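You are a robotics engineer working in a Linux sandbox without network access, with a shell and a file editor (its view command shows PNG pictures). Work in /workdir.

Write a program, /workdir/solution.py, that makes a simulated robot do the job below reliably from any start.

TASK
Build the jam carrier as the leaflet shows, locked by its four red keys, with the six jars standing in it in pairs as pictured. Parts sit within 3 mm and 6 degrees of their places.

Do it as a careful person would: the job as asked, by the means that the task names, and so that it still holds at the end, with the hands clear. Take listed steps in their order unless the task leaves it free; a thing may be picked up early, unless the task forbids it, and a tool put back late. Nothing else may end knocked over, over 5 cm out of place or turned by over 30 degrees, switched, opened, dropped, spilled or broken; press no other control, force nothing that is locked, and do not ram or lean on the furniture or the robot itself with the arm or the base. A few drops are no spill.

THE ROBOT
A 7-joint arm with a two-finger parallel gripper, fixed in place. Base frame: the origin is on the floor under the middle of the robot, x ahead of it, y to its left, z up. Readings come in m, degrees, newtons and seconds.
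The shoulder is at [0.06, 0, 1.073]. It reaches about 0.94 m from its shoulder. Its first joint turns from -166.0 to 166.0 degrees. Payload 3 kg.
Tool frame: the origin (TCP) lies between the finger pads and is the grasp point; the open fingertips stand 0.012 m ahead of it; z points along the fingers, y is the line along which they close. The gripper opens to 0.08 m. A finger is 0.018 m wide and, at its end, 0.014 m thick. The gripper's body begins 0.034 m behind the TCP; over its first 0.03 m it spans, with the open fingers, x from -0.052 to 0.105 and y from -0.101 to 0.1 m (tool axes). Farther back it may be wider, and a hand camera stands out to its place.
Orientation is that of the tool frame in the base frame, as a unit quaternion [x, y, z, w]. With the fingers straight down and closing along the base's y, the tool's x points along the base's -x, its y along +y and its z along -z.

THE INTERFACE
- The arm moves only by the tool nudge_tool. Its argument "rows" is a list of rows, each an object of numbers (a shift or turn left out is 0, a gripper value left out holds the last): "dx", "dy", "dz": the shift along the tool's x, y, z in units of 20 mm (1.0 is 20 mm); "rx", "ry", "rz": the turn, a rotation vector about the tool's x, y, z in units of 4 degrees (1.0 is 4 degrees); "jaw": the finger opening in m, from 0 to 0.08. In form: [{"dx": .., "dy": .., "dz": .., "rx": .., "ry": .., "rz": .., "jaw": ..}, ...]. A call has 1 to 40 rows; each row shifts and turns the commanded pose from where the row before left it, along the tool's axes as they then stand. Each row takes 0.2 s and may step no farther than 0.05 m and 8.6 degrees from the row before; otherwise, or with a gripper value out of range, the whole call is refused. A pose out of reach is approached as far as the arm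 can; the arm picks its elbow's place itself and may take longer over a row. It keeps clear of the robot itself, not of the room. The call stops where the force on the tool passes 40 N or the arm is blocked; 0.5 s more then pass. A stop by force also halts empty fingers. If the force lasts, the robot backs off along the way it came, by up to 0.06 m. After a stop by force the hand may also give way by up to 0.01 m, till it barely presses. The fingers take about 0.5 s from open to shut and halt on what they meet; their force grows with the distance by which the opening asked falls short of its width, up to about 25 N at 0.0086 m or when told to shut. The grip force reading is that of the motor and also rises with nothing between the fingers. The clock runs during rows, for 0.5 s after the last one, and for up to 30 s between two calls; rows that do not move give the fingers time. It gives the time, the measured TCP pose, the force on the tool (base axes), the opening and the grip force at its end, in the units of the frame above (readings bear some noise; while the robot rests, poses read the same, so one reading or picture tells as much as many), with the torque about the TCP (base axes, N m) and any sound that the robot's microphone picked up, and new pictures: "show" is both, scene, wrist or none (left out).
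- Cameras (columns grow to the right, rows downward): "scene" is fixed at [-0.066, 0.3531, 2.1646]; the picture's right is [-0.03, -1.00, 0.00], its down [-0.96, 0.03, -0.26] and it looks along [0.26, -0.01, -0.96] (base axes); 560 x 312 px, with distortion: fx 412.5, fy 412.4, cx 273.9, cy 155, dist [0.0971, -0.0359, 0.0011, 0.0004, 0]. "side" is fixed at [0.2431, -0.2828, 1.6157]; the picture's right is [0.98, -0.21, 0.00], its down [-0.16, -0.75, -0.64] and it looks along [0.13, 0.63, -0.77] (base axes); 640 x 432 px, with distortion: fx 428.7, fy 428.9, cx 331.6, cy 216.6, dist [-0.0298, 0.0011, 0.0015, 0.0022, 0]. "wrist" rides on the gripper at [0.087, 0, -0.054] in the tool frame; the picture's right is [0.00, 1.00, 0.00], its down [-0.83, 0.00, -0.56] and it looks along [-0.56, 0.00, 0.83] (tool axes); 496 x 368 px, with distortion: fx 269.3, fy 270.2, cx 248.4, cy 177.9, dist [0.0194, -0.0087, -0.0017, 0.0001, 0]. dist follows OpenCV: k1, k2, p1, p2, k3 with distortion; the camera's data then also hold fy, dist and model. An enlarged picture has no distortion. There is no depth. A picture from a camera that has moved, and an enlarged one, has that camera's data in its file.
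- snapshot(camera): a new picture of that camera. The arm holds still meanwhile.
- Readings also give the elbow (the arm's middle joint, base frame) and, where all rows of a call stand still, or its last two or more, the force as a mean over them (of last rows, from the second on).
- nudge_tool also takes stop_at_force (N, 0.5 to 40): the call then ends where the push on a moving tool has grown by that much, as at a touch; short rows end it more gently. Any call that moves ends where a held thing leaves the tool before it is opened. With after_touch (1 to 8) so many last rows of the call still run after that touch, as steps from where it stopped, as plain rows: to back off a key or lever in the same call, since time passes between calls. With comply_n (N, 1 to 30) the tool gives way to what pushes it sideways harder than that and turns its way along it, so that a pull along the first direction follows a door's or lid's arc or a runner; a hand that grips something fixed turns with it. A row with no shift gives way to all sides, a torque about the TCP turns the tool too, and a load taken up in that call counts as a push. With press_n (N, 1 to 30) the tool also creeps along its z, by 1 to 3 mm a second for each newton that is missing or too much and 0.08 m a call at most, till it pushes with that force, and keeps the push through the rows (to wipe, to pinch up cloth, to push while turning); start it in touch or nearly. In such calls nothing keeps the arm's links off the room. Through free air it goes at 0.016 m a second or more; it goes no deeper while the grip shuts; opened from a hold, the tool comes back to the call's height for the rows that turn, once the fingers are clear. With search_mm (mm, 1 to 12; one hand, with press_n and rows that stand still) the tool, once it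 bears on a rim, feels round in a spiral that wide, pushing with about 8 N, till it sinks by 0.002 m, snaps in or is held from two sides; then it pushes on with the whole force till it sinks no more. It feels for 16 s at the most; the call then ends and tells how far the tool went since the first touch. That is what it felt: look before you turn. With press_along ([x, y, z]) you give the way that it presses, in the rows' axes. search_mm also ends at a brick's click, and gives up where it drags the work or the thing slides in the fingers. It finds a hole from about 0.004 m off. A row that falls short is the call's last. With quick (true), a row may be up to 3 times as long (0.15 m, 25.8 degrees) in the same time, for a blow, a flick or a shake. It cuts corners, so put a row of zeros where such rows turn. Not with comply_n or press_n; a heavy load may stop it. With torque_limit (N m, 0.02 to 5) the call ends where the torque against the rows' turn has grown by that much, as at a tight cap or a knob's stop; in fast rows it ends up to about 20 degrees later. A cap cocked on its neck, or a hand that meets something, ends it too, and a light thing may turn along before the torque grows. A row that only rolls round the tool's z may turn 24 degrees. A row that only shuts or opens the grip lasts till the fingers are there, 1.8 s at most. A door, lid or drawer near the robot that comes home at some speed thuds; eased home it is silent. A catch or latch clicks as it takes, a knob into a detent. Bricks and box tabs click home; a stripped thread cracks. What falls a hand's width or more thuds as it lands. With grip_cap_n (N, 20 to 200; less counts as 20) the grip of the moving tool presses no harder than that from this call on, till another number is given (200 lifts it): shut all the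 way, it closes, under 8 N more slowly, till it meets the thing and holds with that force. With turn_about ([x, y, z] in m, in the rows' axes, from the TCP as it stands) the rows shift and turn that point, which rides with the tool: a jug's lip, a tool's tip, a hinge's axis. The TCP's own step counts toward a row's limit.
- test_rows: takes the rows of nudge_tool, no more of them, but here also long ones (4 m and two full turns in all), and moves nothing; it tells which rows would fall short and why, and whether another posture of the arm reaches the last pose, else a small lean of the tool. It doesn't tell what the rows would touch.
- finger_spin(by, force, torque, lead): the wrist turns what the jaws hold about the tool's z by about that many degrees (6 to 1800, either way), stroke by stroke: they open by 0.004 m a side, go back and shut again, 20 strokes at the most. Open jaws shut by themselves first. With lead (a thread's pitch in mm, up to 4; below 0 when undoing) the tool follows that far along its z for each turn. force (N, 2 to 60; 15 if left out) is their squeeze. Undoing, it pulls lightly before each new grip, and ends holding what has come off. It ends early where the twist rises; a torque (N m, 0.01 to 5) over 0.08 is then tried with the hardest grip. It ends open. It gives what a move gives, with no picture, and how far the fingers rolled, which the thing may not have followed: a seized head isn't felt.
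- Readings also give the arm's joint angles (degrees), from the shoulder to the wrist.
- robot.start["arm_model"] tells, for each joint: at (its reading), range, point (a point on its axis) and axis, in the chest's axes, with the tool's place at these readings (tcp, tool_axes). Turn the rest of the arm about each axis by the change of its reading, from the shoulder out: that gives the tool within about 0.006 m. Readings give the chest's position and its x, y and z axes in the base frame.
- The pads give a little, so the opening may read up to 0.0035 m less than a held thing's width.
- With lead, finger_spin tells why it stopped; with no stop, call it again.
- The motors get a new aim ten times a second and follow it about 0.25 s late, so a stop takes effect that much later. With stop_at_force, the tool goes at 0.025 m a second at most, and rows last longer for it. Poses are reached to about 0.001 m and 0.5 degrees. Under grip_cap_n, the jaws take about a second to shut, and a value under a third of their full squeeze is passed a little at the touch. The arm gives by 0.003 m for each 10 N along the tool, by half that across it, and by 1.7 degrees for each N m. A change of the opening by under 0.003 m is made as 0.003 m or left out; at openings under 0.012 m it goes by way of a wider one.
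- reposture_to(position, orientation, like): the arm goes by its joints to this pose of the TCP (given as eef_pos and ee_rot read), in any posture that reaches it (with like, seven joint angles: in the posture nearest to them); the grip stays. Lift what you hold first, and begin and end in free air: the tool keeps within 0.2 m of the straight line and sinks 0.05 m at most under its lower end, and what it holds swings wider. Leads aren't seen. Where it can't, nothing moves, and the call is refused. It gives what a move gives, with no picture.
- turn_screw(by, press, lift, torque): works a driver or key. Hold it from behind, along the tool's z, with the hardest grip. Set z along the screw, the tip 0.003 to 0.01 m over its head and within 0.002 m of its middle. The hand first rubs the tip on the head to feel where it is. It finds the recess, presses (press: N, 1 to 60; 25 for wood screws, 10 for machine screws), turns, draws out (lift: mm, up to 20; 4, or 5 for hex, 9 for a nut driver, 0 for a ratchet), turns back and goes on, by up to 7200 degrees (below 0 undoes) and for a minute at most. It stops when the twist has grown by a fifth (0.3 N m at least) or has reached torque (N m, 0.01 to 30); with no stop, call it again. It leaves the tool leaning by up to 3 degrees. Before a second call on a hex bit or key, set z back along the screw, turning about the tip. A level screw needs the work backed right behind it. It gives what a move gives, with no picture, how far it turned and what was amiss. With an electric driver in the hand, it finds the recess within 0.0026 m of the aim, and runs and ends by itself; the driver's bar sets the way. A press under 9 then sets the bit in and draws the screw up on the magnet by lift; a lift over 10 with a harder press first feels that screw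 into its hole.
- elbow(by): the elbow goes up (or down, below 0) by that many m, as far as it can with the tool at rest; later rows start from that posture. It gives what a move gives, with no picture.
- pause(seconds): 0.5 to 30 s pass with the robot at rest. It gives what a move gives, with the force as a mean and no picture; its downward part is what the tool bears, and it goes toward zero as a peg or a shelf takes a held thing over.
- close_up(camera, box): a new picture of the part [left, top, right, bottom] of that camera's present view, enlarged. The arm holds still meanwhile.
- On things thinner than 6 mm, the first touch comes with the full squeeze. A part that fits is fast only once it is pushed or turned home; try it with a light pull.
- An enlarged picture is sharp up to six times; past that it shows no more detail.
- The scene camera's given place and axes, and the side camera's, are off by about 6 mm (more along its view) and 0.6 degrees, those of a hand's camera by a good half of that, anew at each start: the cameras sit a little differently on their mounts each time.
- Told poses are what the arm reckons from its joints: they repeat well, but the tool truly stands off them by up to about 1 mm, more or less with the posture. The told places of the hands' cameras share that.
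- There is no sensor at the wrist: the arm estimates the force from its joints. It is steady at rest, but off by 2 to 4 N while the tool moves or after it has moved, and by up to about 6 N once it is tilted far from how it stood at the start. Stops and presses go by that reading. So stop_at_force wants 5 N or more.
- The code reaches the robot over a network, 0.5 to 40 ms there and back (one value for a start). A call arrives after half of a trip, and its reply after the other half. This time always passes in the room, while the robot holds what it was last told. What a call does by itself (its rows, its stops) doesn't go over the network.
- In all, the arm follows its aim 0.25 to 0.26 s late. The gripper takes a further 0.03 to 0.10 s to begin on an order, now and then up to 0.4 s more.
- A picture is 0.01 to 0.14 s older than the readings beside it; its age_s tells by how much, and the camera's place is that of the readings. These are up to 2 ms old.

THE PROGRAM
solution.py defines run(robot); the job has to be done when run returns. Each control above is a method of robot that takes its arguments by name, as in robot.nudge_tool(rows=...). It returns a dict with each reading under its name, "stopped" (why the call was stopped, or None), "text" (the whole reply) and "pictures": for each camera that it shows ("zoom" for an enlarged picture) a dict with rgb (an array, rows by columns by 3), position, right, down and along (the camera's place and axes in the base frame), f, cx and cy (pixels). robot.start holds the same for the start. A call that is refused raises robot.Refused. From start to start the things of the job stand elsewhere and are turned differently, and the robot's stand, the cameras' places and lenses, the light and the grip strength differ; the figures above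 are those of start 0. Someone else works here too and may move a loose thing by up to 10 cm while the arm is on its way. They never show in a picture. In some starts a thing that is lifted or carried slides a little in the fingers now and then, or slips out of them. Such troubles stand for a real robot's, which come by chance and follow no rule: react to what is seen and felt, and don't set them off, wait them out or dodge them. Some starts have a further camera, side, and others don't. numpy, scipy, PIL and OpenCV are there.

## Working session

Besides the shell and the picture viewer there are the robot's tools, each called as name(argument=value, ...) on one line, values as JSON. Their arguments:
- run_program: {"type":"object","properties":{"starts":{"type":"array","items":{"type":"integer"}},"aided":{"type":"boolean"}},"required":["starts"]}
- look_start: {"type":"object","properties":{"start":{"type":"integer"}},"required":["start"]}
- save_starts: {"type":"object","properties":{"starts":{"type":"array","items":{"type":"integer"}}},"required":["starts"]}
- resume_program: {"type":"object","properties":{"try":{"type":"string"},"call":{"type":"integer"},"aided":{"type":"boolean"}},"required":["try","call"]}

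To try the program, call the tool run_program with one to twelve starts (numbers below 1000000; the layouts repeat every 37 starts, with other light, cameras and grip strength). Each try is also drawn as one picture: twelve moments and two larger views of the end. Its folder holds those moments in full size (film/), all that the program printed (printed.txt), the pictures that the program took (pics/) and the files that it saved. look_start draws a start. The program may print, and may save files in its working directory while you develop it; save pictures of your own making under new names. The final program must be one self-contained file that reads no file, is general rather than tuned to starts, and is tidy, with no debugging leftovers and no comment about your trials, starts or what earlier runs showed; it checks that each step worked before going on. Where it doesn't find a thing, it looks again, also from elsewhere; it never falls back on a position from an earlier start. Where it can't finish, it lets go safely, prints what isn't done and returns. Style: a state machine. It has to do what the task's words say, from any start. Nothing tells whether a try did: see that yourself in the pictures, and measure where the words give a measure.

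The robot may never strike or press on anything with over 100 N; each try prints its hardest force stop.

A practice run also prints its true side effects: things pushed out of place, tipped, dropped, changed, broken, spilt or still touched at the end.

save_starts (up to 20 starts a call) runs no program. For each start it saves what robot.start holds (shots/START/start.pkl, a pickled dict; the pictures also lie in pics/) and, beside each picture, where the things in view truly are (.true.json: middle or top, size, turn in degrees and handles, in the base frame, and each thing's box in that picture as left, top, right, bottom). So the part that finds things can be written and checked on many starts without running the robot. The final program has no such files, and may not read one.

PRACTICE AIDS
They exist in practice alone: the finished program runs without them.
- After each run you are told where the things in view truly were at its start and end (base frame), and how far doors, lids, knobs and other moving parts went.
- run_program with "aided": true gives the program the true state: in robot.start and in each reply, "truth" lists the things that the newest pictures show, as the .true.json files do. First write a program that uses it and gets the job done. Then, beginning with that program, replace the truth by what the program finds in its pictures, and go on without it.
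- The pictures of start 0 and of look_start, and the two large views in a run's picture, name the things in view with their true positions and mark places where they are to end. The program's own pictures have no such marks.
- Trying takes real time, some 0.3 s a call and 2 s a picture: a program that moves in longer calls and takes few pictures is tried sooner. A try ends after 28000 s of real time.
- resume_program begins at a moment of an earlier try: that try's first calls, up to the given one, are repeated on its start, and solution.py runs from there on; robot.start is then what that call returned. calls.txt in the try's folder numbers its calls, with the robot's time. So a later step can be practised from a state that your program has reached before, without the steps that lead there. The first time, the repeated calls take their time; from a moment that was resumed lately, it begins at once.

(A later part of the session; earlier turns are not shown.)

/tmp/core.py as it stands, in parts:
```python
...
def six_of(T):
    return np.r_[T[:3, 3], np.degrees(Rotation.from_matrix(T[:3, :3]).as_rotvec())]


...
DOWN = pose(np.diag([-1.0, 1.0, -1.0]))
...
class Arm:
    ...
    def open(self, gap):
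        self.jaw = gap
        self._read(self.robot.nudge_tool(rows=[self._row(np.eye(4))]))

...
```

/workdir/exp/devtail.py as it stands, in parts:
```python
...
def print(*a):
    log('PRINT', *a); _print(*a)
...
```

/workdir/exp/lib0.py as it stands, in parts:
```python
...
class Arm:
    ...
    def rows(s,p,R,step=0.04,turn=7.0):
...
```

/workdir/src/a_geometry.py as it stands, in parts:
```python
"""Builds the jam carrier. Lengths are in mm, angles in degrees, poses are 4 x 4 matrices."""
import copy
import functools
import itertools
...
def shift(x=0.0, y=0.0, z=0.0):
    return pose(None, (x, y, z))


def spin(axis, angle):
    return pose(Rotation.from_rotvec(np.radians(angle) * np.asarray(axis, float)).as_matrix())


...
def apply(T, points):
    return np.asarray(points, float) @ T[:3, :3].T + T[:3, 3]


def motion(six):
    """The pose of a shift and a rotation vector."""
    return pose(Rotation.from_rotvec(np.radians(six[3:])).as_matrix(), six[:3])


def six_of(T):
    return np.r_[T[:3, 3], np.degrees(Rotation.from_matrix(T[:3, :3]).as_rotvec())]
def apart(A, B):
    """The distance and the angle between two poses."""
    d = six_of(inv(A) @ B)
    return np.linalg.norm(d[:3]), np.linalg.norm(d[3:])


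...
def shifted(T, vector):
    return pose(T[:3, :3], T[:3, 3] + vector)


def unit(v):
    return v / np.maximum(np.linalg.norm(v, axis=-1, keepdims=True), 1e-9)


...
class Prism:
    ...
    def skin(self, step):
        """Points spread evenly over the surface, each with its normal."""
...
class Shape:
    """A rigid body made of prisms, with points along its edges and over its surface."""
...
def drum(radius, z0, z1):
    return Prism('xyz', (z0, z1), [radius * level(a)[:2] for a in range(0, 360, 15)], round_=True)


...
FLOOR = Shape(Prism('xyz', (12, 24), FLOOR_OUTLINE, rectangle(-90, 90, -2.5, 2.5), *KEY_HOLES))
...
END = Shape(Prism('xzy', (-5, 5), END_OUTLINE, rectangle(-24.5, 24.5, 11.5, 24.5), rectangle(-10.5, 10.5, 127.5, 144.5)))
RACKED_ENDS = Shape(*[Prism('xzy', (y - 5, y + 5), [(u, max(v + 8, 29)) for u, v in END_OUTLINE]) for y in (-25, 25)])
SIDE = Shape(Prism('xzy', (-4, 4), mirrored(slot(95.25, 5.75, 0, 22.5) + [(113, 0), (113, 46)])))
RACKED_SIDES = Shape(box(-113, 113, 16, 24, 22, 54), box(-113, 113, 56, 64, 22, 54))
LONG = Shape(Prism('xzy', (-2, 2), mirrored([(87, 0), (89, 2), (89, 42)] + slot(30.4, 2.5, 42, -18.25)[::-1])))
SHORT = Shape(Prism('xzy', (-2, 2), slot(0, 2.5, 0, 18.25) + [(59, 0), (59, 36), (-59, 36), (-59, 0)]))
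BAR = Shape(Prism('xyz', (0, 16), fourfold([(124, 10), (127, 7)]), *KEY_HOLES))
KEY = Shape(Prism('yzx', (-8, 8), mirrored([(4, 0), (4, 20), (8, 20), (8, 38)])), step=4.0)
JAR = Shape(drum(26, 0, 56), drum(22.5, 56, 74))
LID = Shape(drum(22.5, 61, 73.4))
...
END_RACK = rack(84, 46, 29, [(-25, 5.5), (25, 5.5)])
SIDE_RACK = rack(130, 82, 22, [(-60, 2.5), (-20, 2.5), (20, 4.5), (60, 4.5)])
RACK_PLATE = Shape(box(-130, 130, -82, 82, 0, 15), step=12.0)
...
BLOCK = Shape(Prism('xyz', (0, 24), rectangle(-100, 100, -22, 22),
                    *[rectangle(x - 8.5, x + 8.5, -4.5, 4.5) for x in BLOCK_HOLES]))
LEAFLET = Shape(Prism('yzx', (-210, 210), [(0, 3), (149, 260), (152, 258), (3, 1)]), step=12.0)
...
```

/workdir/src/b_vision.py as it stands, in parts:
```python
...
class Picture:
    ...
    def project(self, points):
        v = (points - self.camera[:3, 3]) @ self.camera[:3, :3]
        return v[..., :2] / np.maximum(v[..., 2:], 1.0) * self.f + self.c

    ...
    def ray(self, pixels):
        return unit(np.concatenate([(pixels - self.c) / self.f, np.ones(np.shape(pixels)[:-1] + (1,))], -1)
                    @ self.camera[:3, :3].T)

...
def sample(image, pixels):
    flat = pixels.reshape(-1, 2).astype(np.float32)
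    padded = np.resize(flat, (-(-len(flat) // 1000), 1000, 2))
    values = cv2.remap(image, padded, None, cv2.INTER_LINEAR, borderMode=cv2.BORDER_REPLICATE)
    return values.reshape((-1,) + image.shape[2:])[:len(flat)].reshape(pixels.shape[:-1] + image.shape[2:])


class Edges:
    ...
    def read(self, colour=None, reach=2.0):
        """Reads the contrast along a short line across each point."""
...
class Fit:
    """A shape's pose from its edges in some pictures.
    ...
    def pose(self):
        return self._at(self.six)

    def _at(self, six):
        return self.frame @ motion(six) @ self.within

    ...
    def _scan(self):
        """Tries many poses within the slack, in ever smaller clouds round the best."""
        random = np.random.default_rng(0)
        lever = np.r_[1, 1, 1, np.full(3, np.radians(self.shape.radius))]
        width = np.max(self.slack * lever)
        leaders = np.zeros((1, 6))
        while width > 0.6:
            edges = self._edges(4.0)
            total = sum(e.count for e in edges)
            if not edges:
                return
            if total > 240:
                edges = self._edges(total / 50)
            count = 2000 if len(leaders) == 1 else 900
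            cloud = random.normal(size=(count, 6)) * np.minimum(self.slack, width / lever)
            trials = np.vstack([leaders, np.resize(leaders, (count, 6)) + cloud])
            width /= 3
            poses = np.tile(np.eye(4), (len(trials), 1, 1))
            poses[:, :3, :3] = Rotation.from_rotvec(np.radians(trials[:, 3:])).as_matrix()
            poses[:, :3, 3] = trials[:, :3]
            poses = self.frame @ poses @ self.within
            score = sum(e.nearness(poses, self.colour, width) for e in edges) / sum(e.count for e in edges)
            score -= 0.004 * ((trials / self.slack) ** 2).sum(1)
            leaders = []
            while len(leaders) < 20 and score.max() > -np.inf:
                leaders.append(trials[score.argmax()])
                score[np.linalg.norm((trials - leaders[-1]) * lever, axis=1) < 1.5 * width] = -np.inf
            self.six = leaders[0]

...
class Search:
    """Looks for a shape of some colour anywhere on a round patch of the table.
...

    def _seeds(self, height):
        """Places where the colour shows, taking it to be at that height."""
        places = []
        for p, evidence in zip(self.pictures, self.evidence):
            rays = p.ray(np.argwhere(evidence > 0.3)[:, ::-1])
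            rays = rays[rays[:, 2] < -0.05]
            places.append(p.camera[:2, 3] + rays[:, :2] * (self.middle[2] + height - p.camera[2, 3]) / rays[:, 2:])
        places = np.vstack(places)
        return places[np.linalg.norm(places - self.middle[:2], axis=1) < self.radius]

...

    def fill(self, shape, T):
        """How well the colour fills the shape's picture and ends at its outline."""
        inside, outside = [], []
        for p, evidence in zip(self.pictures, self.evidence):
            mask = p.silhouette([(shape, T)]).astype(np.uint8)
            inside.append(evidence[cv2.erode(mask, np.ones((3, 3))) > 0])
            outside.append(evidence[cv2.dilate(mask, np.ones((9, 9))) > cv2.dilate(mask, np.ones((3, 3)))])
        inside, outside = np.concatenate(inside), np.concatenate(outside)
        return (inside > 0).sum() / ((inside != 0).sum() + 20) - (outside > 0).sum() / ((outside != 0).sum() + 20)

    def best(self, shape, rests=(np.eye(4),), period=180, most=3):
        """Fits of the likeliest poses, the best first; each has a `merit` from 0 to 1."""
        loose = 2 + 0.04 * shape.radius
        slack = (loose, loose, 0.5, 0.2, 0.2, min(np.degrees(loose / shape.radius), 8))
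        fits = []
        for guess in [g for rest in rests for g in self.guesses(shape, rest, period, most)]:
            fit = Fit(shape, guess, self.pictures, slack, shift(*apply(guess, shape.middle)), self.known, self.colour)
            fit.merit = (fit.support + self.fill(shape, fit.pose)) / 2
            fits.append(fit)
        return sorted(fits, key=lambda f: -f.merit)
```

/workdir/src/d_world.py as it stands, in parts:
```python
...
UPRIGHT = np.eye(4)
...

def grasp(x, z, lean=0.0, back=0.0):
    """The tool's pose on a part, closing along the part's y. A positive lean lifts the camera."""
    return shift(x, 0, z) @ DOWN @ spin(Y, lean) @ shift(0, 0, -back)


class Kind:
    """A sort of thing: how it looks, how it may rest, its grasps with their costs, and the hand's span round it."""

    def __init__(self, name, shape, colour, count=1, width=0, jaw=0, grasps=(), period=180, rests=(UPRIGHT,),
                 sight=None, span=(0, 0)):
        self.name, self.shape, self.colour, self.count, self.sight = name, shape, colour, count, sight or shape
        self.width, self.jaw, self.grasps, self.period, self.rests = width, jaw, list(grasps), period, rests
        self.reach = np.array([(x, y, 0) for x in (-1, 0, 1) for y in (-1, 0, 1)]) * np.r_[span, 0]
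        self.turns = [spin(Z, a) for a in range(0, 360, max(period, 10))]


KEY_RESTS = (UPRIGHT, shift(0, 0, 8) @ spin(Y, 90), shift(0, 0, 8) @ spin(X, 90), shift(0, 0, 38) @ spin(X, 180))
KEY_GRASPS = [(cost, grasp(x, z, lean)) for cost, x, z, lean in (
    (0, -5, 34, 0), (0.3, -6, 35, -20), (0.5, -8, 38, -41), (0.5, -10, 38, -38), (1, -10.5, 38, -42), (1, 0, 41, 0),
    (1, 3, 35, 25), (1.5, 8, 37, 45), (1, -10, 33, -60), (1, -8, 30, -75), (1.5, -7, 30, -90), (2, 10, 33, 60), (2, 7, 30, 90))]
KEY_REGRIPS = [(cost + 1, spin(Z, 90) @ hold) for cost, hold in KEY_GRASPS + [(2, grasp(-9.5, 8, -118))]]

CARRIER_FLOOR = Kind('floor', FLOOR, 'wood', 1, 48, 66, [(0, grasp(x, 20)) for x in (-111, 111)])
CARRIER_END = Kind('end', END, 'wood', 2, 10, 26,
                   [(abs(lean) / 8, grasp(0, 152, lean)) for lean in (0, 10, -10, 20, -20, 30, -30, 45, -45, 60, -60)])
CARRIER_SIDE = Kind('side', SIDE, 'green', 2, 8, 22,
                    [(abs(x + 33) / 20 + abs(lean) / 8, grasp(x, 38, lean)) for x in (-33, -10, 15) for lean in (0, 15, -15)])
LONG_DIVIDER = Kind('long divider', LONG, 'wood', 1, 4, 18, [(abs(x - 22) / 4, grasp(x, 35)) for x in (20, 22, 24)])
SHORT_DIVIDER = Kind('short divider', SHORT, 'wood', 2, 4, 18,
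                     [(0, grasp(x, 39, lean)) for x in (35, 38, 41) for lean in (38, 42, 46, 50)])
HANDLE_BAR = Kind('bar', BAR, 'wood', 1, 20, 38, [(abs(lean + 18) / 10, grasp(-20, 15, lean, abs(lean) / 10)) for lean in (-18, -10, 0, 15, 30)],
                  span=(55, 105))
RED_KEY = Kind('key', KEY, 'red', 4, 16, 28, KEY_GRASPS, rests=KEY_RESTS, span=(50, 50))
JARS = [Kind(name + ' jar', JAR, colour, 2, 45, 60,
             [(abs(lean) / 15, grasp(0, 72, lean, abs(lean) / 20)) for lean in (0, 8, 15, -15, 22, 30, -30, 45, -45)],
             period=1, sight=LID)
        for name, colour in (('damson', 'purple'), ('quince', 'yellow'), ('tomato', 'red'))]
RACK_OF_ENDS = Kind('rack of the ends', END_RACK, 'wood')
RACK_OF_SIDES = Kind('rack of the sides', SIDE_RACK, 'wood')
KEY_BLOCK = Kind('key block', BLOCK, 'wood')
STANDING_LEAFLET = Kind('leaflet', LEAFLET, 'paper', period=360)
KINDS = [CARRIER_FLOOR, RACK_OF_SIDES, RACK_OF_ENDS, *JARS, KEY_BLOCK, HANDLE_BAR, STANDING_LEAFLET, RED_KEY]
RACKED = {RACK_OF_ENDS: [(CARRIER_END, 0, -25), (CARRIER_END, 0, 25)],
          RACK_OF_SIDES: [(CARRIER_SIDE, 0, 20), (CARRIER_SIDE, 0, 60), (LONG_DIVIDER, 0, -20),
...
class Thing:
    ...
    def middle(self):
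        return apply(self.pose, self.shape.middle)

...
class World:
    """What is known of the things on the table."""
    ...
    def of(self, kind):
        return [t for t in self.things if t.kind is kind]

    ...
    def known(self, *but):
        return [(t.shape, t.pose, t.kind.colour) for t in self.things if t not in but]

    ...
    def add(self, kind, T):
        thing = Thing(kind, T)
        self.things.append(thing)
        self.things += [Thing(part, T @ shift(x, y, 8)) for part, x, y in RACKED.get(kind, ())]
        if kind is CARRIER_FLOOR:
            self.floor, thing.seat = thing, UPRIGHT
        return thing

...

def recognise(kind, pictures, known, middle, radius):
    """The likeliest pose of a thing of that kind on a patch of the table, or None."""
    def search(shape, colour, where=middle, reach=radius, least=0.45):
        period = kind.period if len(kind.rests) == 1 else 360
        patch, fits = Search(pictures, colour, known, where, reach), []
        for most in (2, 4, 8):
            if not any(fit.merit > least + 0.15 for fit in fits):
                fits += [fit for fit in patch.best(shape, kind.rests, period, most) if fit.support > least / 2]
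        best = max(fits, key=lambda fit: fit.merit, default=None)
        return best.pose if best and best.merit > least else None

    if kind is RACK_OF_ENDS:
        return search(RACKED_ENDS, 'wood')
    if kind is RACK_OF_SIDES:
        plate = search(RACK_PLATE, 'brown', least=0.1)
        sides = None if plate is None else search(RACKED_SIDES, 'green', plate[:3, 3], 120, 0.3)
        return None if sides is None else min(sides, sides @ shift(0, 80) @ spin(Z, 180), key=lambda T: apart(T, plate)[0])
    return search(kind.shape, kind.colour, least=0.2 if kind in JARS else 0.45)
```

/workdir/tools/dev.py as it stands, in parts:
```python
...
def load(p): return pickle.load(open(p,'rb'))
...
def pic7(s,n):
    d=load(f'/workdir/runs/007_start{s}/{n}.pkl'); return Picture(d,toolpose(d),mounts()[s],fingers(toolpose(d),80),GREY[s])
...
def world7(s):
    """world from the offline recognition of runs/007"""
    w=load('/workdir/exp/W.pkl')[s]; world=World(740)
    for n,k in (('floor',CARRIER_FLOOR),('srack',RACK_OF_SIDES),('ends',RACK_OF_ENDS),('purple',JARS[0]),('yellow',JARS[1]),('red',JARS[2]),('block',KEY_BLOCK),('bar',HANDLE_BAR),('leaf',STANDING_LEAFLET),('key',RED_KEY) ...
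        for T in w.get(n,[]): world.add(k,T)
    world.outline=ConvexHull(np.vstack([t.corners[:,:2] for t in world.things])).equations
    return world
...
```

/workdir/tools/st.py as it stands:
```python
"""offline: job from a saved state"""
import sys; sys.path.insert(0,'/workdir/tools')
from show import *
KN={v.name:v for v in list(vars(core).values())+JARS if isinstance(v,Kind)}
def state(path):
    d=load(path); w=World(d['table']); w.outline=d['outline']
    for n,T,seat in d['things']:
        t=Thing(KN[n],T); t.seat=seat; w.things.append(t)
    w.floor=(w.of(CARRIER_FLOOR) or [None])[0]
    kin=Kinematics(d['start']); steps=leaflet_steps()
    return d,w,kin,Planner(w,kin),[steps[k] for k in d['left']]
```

View /workdir/runs/018_start2/film.png

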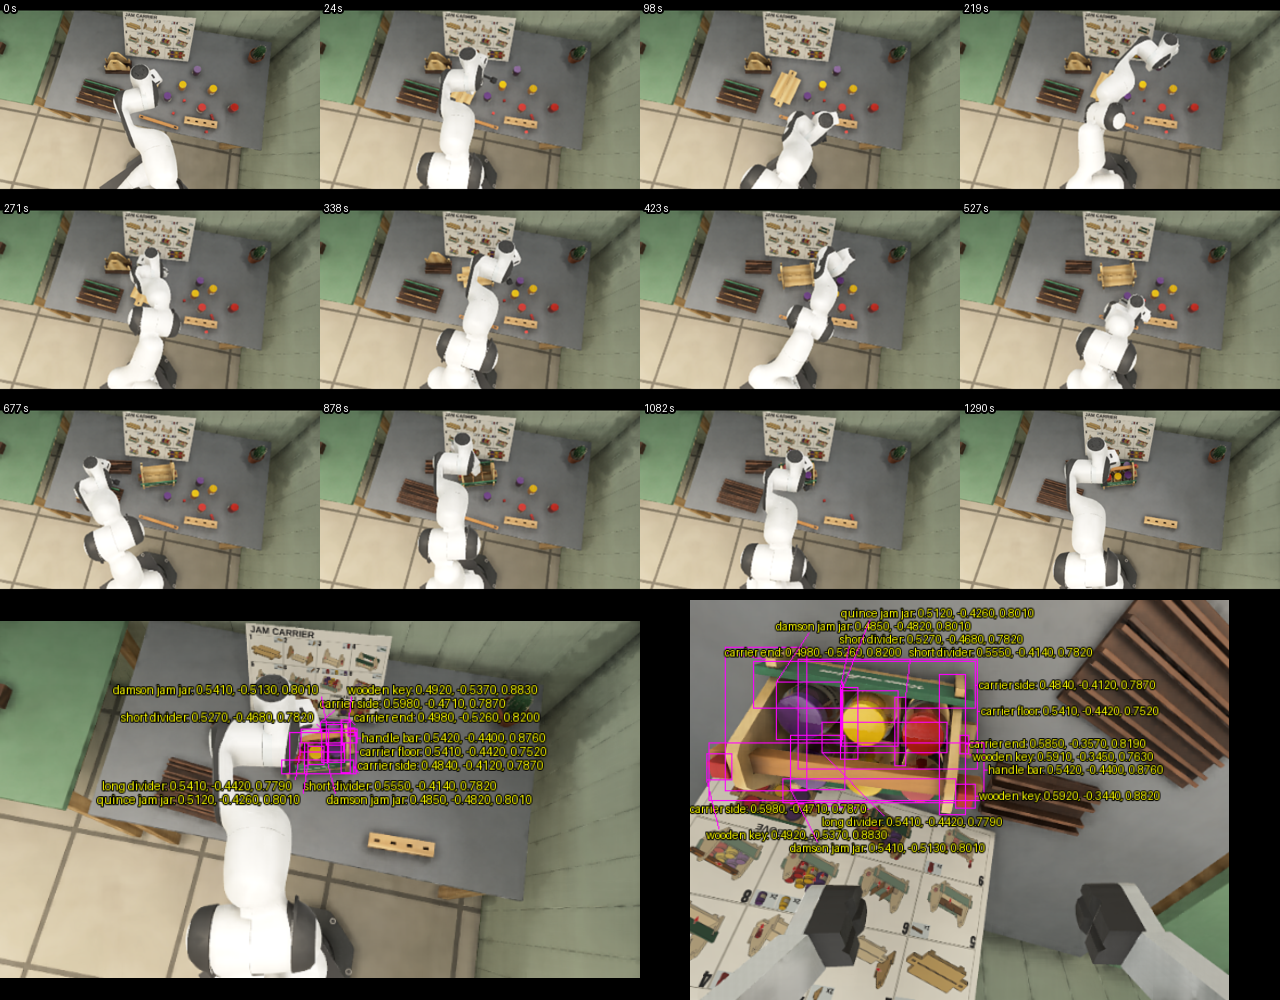

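```bash
cd /workdir; cp -r src /tmp/src_v2; python - <<'E'
import sys; sys.path.insert(0,'tools'); from rep import rep
rep('src/a_geometry.py',("import copy\n","import collections\nimport copy\n"),
('''def motion(six):
    """The pose of a shift and a rotation vector."""
    return pose(Rotation.from_rotvec(np.radians(six[3:])).as_matrix(), six[:3])
''','''def motion(six):
    """The pose of a shift and a rotation vector, or the poses of rows of them."""
    T = np.tile(np.eye(4), np.shape(six)[:-1] + (1, 1))
    T[..., :3, :3], T[..., :3, 3] = Rotation.from_rotvec(np.radians(six[..., 3:])).as_matrix(), six[..., :3]
    return T
'''),
("JAR = Shape(drum(26, 0, 56), drum(22.5, 56, 74))","JAR = Shape(drum(26, 0, 55), drum(22.5, 61, 74))"))
rep('src/b_vision.py',('''            poses = np.tile(np.eye(4), (len(trials), 1, 1))
            poses[:, :3, :3] = Rotation.from_rotvec(np.radians(trials[:, 3:])).as_matrix()
            poses[:, :3, 3] = trials[:, :3]
            poses = self.frame @ poses @ self.within
''','''            poses = self._at(trials)
'''))
s=open('src/b_vision.py').read()
a=s.index('    def _seeds(self, height):'); b=s.index('    def fill(self')
s=s[:a]+'''    def _seeds(self, heights):
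        """For each height over the table, a place where the colour shows if it is that high; none if it shows nowhere."""
        rays = [(p.camera[:3, 3], p.ray(np.argwhere(evidence > 0.3)[:, ::-1])) for p, evidence in zip(self.pictures, self.evidence)]
        rays = np.vstack([np.c_[np.broadcast_to(eye, ways.shape), ways][ways[:, 2] < -0.05] for eye, ways in rays])

        def at(rows, height):
            return rows[:, :3] + rows[:, 3:] * ((self.middle[2] + height - rows[:, 2]) / rows[:, 5])[:, None]

        rays = rays[np.linalg.norm(at(rays, heights.mean()) - self.middle, axis=1) < self.radius]
        return at(self.random.choice(rays, len(heights)), heights) if len(rays) else []

    def _overlap(self, points, normals, trials):
        """For each trial pose: the area in the colour less the area outside it."""
        turns, places = trials[:, :3, :3].transpose(0, 2, 1).astype(np.float32), trials[:, :3, 3].astype(np.float32)
        points, normals = points.astype(np.float32) @ turns + places[:, None], normals.astype(np.float32) @ turns
        score = np.zeros(len(trials))
        for p, evidence in zip(self.pictures, self.evidence):
            facing = (normals @ unit(p.camera[:3, 3] - places)[..., None])[..., 0].clip(0)
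            score += (sample(evidence, p.project(points)) * facing).sum(1)
        possible = (np.linalg.norm((places - self.middle)[:, :2], axis=1) < self.radius) & (points[..., 2].min(1) > self.middle[2] - 3)
        return np.where(possible, score, -np.inf)

    def guesses(self, shape, rest, period, most, tumbled):
        """The likeliest poses of the shape resting so on the table or, if tumbled, tilted from that and lying on anything."""
        random, count = self.random, 4000 if tumbled else 1500
        chosen = random.permutation(len(shape.skin))[:150]
        points, normals = shape.skin[chosen] - shape.middle, shape.normals[chosen]
        seeds = self._seeds(apply(rest, shape.middle)[2] + tumbled * random.exponential(30, count))
        if not len(seeds):
            return []
        trials = motion(np.c_[seeds, np.zeros((count, 2)), random.uniform(0, period, count)])
        trials = trials @ motion(tumbled * random.normal(size=(count, 6)) * (0, 0, 0, 20, 20, 0)) @ pose(rest[:3, :3])
        for share in (0.3, 0.2, 0.15, 0.1, 0.08, 0.05, 0.04, 0.02) if tumbled else (0.3, 0.15, 0.08, 0.04, 0.02):
            width, angle = share * shape.radius, np.degrees(share)
            leaders = self._distinct(trials, self._overlap(points, normals, trials), 0.8 * width, shape.radius, 6 * most + 6)
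            if not len(leaders):
                return []
            steps = motion(random.normal(size=(count // 3, 6)) * random.uniform(0.2, 1, (count // 3, 1))
                           * (width, width, tumbled * width, 2 * tumbled * angle, 2 * tumbled * angle, angle))
            trials = np.resize(leaders, steps.shape)
            trials[:, :3, :3], trials[:, :3, 3] = steps[:, :3, :3] @ trials[:, :3, :3], trials[:, :3, 3] + steps[:, :3, 3]
            trials = np.vstack([leaders, trials])
        leaders = self._distinct(trials, self._overlap(points, normals, trials), 0.3 * shape.radius, shape.radius, most)
        return [T @ shift(*-shape.middle) for T in leaders]

    @staticmethod
    def _distinct(trials, score, gap, lever, most):
        score, best = score.copy(), []
        while len(best) < most and score.max() > -np.inf:
            best.append(trials[score.argmax()])
            score[np.linalg.norm((trials - best[-1]) * np.r_[np.full(3, 0.7 * lever), 1], axis=(1, 2)) < gap] = -np.inf
        return np.array(best)

'''+s[b:]
a=s.index('    def best(self, shape')
s=s[:a]+'''    def best(self, shape, rests, period, most, tumbled=False):
        """Fits of the likeliest poses; each has a `merit` from 0 to 1."""
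        loose = 2 + 0.04 * shape.radius
        turn = min(np.degrees(loose / shape.radius), 8)
        slack = (loose, loose, loose, 8, 8, turn) if tumbled else (loose, loose, 0.5, 0.2, 0.2, turn)
        fits = []
        for guess in [g for rest in rests for g in self.guesses(shape, rest, period, most, tumbled)]:
            fit = Fit(shape, guess, self.pictures, slack, shift(*apply(guess, shape.middle)), self.known, self.colour)
            fit.merit = (fit.support + self.fill(shape, fit.pose)) / 2
            fits.append(fit)
        return fits
'''
open('src/b_vision.py','w').write(s)

s=open('src/d_world.py').read()
a=s.index('def grasp('); b=s.index('RACKED = {')
s=s[:a]+'''def grasp(x, z, lean=0.0, back=0.0):
    """The tool's pose on a part, closing along the part's y. A positive lean lifts the camera."""
    return shift(x, 0, z) @ DOWN @ spin(Y, lean) @ shift(0, 0, -back)


def resting(shape, turn):
    """The pose of a shape that lies on the table, turned so."""
    return shifted(turn, -apply(turn, shape.corners)[:, 2].min() * Z)


# A grasp with its cost and the width of what it grips; the planner adds the part's turn and the goal that suit it.
Hold = collections.namedtuple('Hold', 'cost pose width turn goal', defaults=(0, 0))
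JAW_ROOM = 14


class Kind:
    """A sort of thing: how it looks, the grasps that build it in and the hand's span round it.

    `rests` are the ways it can be put down, the handiest first; `regrips` are further grasps to turn it from one to another.
    """

    def __init__(self, name, shape, colour, count=1, grasps=(), regrips=(), rests=(), period=180, sight=None, span=(0, 0)):
        self.name, self.shape, self.colour, self.count, self.sight = name, shape, colour, count, sight or shape
        self.grasps, self.regrips, self.period = list(grasps), list(regrips), period
        self.rests = [UPRIGHT] + [resting(shape, turn) for turn in rests]
        self.reach = np.array([(x, y, 0) for x in (-1, 0, 1) for y in (-1, 0, 1)]) * np.r_[span, 0]
        self.turns = [spin(Z, a) for a in range(0, 360, max(period, 10))]


ON_EDGE, ON_FACE, ON_HEAD = spin(Y, 90), spin(X, 90), spin(X, 180)
KEY_GRASPS = [Hold(cost, grasp(x, z, lean), 16) for cost, x, z, lean in (
    (0, -5, 34, 0), (0.3, -6, 35, -20), (0.5, -8, 38, -41), (0.5, -10, 38, -38), (1, -10.5, 38, -42), (1, 0, 41, 0),
    (1, 3, 35, 25), (1.5, 8, 37, 45), (1, -10, 33, -60), (1, -8, 30, -75), (1.5, -7, 30, -90), (2, 10, 33, 60), (2, 7, 30, 90))]
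KEY_REGRIPS = [Hold(hold.cost + 1, spin(Z, 90) @ hold.pose, 16) for hold in KEY_GRASPS + [Hold(2, grasp(-9.5, 8, -118), 16)]]
JAR_GRASPS = [Hold(abs(lean) / 15, grasp(0, 72, lean, abs(lean) / 20), 45) for lean in (0, 8, 15, -15, 22, 30, -30, 45, -45)]
JAR_REGRIPS = [Hold(2 + abs(abs(lean) - 50) / 20, grasp(0, z, lean, 5), 52)
               for z, lean in ((47, 45), (47, -45), (45, 60), (45, -60), (45, 75), (25, 135), (25, -135))]

CARRIER_FLOOR = Kind('floor', FLOOR, 'wood', 1, [Hold(0, grasp(x, 20), 48) for x in (-111, 111)])
CARRIER_END = Kind('end', END, 'wood', 2, [Hold(abs(lean) / 8, grasp(0, 152, lean), 10)
                                           for lean in (0, 10, -10, 20, -20, 30, -30, 45, -45, 60, -60)], rests=[ON_FACE])
CARRIER_SIDE = Kind('side', SIDE, 'green', 2, [Hold(abs(x + 33) / 20 + abs(lean) / 8, grasp(x, 38, lean), 8)
                                               for x in (-33, -10, 15) for lean in (0, 15, -15)], rests=[ON_FACE])
LONG_DIVIDER = Kind('long divider', LONG, 'wood', 1, [Hold(abs(x - 22) / 4, grasp(x, 35), 4) for x in (20, 22, 24)], rests=[ON_FACE])
SHORT_DIVIDER = Kind('short divider', SHORT, 'wood', 2,
                     [Hold(0, grasp(x, 39, lean), 4) for x in (35, 38, 41) for lean in (38, 42, 46, 50)], rests=[ON_FACE])
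HANDLE_BAR = Kind('bar', BAR, 'wood', 1, [Hold(abs(lean + 18) / 10, grasp(-20, 15, lean, abs(lean) / 10), 20)
                                          for lean in (-18, -10, 0, 15, 30)], rests=[ON_FACE], span=(55, 105))
RED_KEY = Kind('key', KEY, 'red', 4, KEY_GRASPS, KEY_REGRIPS, [ON_EDGE, ON_FACE, ON_HEAD], span=(50, 50))
JARS = [Kind(name + ' jar', JAR, colour, 2, JAR_GRASPS, JAR_REGRIPS, [ON_EDGE, ON_HEAD], period=1, sight=LID)
        for name, colour in (('damson', 'purple'), ('quince', 'yellow'), ('tomato', 'red'))]
RACK_OF_ENDS = Kind('rack of the ends', END_RACK, 'brown')
RACK_OF_SIDES = Kind('rack of the sides', SIDE_RACK, 'brown')
KEY_BLOCK = Kind('key block', BLOCK, 'wood')
STANDING_LEAFLET = Kind('leaflet', LEAFLET, 'paper', period=360)
KINDS = [CARRIER_FLOOR, RACK_OF_SIDES, RACK_OF_ENDS, *JARS, KEY_BLOCK, HANDLE_BAR, STANDING_LEAFLET, RED_KEY]
'''+s[b:]
a=s.index('def recognise(')
s=s[:a]+'''def recognise(kind, pictures, known, middle, radius, fallen=False):
    """The likeliest pose of a thing of that kind on a patch of the table, or None."""
    def search(shape, colour, where=middle, reach=radius, least=0.45):
        rests = kind.rests if fallen or kind is RED_KEY else kind.rests[:1]
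        patch, fits = Search(pictures, colour, known, where, reach), []
        for most, tumbled in [(2, False), (4, False), (8, False)] + [(4, True)] * fallen:
            if not any(fit.merit > least + 0.15 + 0.2 * tumbled for fit in fits):
                for fit in patch.best(shape, rests, kind.period if len(rests) == 1 else 360, most, tumbled):
                    fit.merit -= 0.06 * tumbled
                    fits += [fit] * bool(fit.support > least / 2)
        best = max(fits, key=lambda fit: fit.merit, default=None)
        return best.pose if best and best.merit > least else None

    if kind is RACK_OF_ENDS:
        return search(RACKED_ENDS, 'wood')
    if kind is RACK_OF_SIDES:
        plate = search(RACK_PLATE, 'brown', least=0.1)
        sides = None if plate is None else search(RACKED_SIDES, 'green', plate[:3, 3], 120, 0.3)
        return None if sides is None else min(sides, sides @ shift(0, 80) @ spin(Z, 180), key=lambda T: apart(T, plate)[0])
    return search(kind.shape, kind.colour, least=0.2 if kind in JARS else 0.45)
'''
open('src/d_world.py','w').write(s)
E
cat > tools/rectest.py <<'E'
"""recognition of the survey pictures against the earlier result"""
import sys; sys.path.insert(0,'/workdir/tools')
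from st import *
for s in eval(sys.argv[1]):
    w=world7(s); names=sorted(os.path.basename(f)[:-4] for f in glob.glob(f'runs/007_start{s}/*.pkl'))
    pics=[pic7(s,n) for n in names if n[0] in sys.argv[2] and n!='truth']; W=World(740); mid=w.floor.pose[:3,3]; out=[]; t=time.time()
    for kind in KINDS:
        for k in range(kind.count):
            T=recognise(kind,pics,W.known(),*((w.of(kind)[0].pose[:3,3],300) if kind is STANDING_LEAFLET else (mid,650)))
            if T is None: out.append(kind.name+' NONE'); continue
            th=W.add(kind,T); e=min(np.linalg.norm(th.middle-o.middle) for o in w.of(kind))
            if e>2.5: out.append(f'{kind.name} {e:.0f}')
    print(s,len(pics),'%.0fs'%(time.time()-t),out,flush=True)
E
ls runs/007_start1/*.pkl | xargs -n1 basename | tr '\n' ' '
```

```text
er0.pkl er1.pkl fl0.pkl fl1.pkl fl2.pkl fl3.pkl key1a.pkl key1b.pkl key2a.pkl key2b.pkl sr0.pkl sr1.pkl sv0.pkl sv1.pkl sv2.pkl truth.pkl 
```

```bash
cd /workdir; export OMP_NUM_THREADS=1 OPENBLAS_NUM_THREADS=1; (python tools/rectest.py "[1,2,3,4,5,6]" sf > /tmp/r1.txt 2>&1 &) ; sleep 3; python tools/rectest.py "[8,11,13,16,17,19]" sf > /tmp/r2.txt 2>&1; sleep 20; cat /tmp/r1.txt /tmp/r2.txt | cut -c1-200; cat tools/plantest.py
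```

```text
1 9 15s ['damson jar 8', 'leaflet 79', 'key 3', 'key 5', 'key 5']
2 9 13s ['rack of the sides 11', 'tomato jar 8', 'leaflet 8']
3 9 15s ['tomato jar 3', 'key 4']
4 8 13s ['tomato jar 3']
5 9 14s ['tomato jar 3']
6 9 13s ['damson jar 3', 'tomato jar 4', 'key 4']
8 9 14s []
11 9 13s ['tomato jar 6', 'key 6']
13 9 14s ['damson jar 5', 'leaflet 20', 'key 6']
16 9 14s ['tomato jar 10', 'key 6']
17 9 13s []
19 9 14s ['key 4']
import sys; sys.path.insert(0,'/workdir/tools')
from dev import *
ims=[]; verbose=len(sys.argv)>2
for s in eval(sys.argv[1]):
    world=world7(s); K=Kinematics(load(f'/workdir/shots/{s}/start.pkl')); P=Planner(world,K); steps=leaflet_steps(); drag=True; line=f'{s}: '; t0=time.time()
    tool=shift(*world.floor.pose[:3,3]*(0.8,0.8,0)+1100*Z)@spin(Z,heading(world.floor.pose[:3,3]))@DOWN; extra=[]
    for n in range(40):
        if not steps: break
        t=time.time(); m=P.next_move(steps[0],drag)
        if m is None: line+=f' FAIL({steps[0].kind.name})'; steps.pop(0); continue
        th=m.thing; pick=th.pose@m.turn@m.hold; entry=m.entry if m.step is None else world.floor.pose@m.entry; place=entry@m.hold
        r1=P.route(tool,K.solve([tool])[0][0],shifted(pick,HOVER*Z),th.kind.jaw,world.obstacles())
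        r2=[1] if m.method=='drag' else P.route(shifted(pick,HOVER*Z),K.solve([shifted(pick,HOVER*Z)])[0][0],shifted(place,HOVER*Z),th.kind.width,world.obstacles(th),(th.shape,inv(m.hold)))
        h=m.hold; lean=np.degrees(np.arccos(np.clip(-h[2,2],-1,1)))
        if m.step is None: line+=f' [{m.method} {th.kind.name} {lean:.0f}]'
        elif lean>1 and m.method not in('drop_key','cross_divider') or verbose: line+=f' {th.kind.name}@{lean:.0f}'
        else: line+='.'
        if r1 is None: line+='!R1'
        if r2 is None: line+='!R2'
        if verbose: print(m.method,th.kind.name,np.round(six_of(inv(DOWN)@pose(h[:3,:3]))[3:]),np.round(h[:3,3]),'t %.1f'%(time.time()-t),np.round(K.solve([pick,place])[1]),'clear %.1f'%world.obstacles(th).clearance(place,th.kind.width+5))
        if m.method=='drag': world.place_carrier(m.entry); drag=False
        elif m.step is None: th.pose=m.entry; extra.append((th.shape,th.pose))
        else: th.seat=m.seat; th.pose=world.floor.pose@m.seat; steps.pop(0); drag=False
        tool=shifted(th.pose@m.hold,HOVER*Z)
    print(line,'t %.0f'%(time.time()-t0),flush=True)
    w=world7(s); ims.append(plot(w,extra+[(FLOOR,world.floor.pose)]))
mont(ims,'/workdir/pics/m.png',4,labels=[str(s) for s in eval(sys.argv[1])])
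```

```bash
cd /workdir; export OMP_NUM_THREADS=1 OPENBLAS_NUM_THREADS=1; cat > /tmp/t.py <<'E'
import sys; sys.path.insert(0,'/workdir/tools')
from st import *
for s in (1,2,13,16):
    w=world7(s); names=sorted(os.path.basename(f)[:-4] for f in glob.glob(f'runs/007_start{s}/*.pkl'))
    pics=[pic7(s,n) for n in names if n[0] in 'sf']; W=World(740); mid=w.floor.pose[:3,3]
    tr=load(f'runs/007_start{s}/truth.pkl'); out=[]
    for kind in KINDS[:-1]:
        for k in range(kind.count):
            T=recognise(kind,pics,W.known(),*((w.of(kind)[0].pose[:3,3],300) if kind is STANDING_LEAFLET else (mid,650))); th=W.add(kind,T)
    for kind,n in ((CARRIER_SIDE,'carrier side'),(JARS[0],'damson'),(JARS[1],'quince'),(JARS[2],'tomato'),(STANDING_LEAFLET,'leaf')):
        for t in tr:
            if n in t['name']:
                c=np.array(t['centre'][:2])*1000
                out.append(f"{n[:6]} {min(np.linalg.norm(o.middle[:2]-c) for o in W.of(kind)):.0f}/{min(np.linalg.norm(o.middle[:2]-c) for o in w.of(kind)):.0f}")
    print(s,out,six_of(W.of(STANDING_LEAFLET)[0].pose)[[0,1,5]],six_of(w.of(STANDING_LEAFLET)[0].pose)[[0,1,5]])
E
python /tmp/t.py
```

```text
1 ['carrie 1/0', 'carrie 1/1', 'damson 2/10', 'damson 0/1', 'quince 1/1'] [633.81 680.84 -38.64] [695.43 631.5  -38.49]
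2 ['carrie 1/12', 'carrie 1/12', 'damson 6/7', 'damson 1/1', 'quince 1/1'] [ 647.61 -505.45 -129.85] [ 643.41 -511.59 -129.64]
13 ['carrie 0/0', 'carrie 1/0', 'damson 4/7', 'damson 1/2', 'quince 5/5'] [615.39 626.55 -46.43] [622.98 649.14 -54.7 ]
16 ['carrie 2/1', 'carrie 1/1', 'damson 1/3', 'damson 1/2', 'quince 1/2'] [546.61 714.06 -40.82] [546.49 713.73 -40.76]
```

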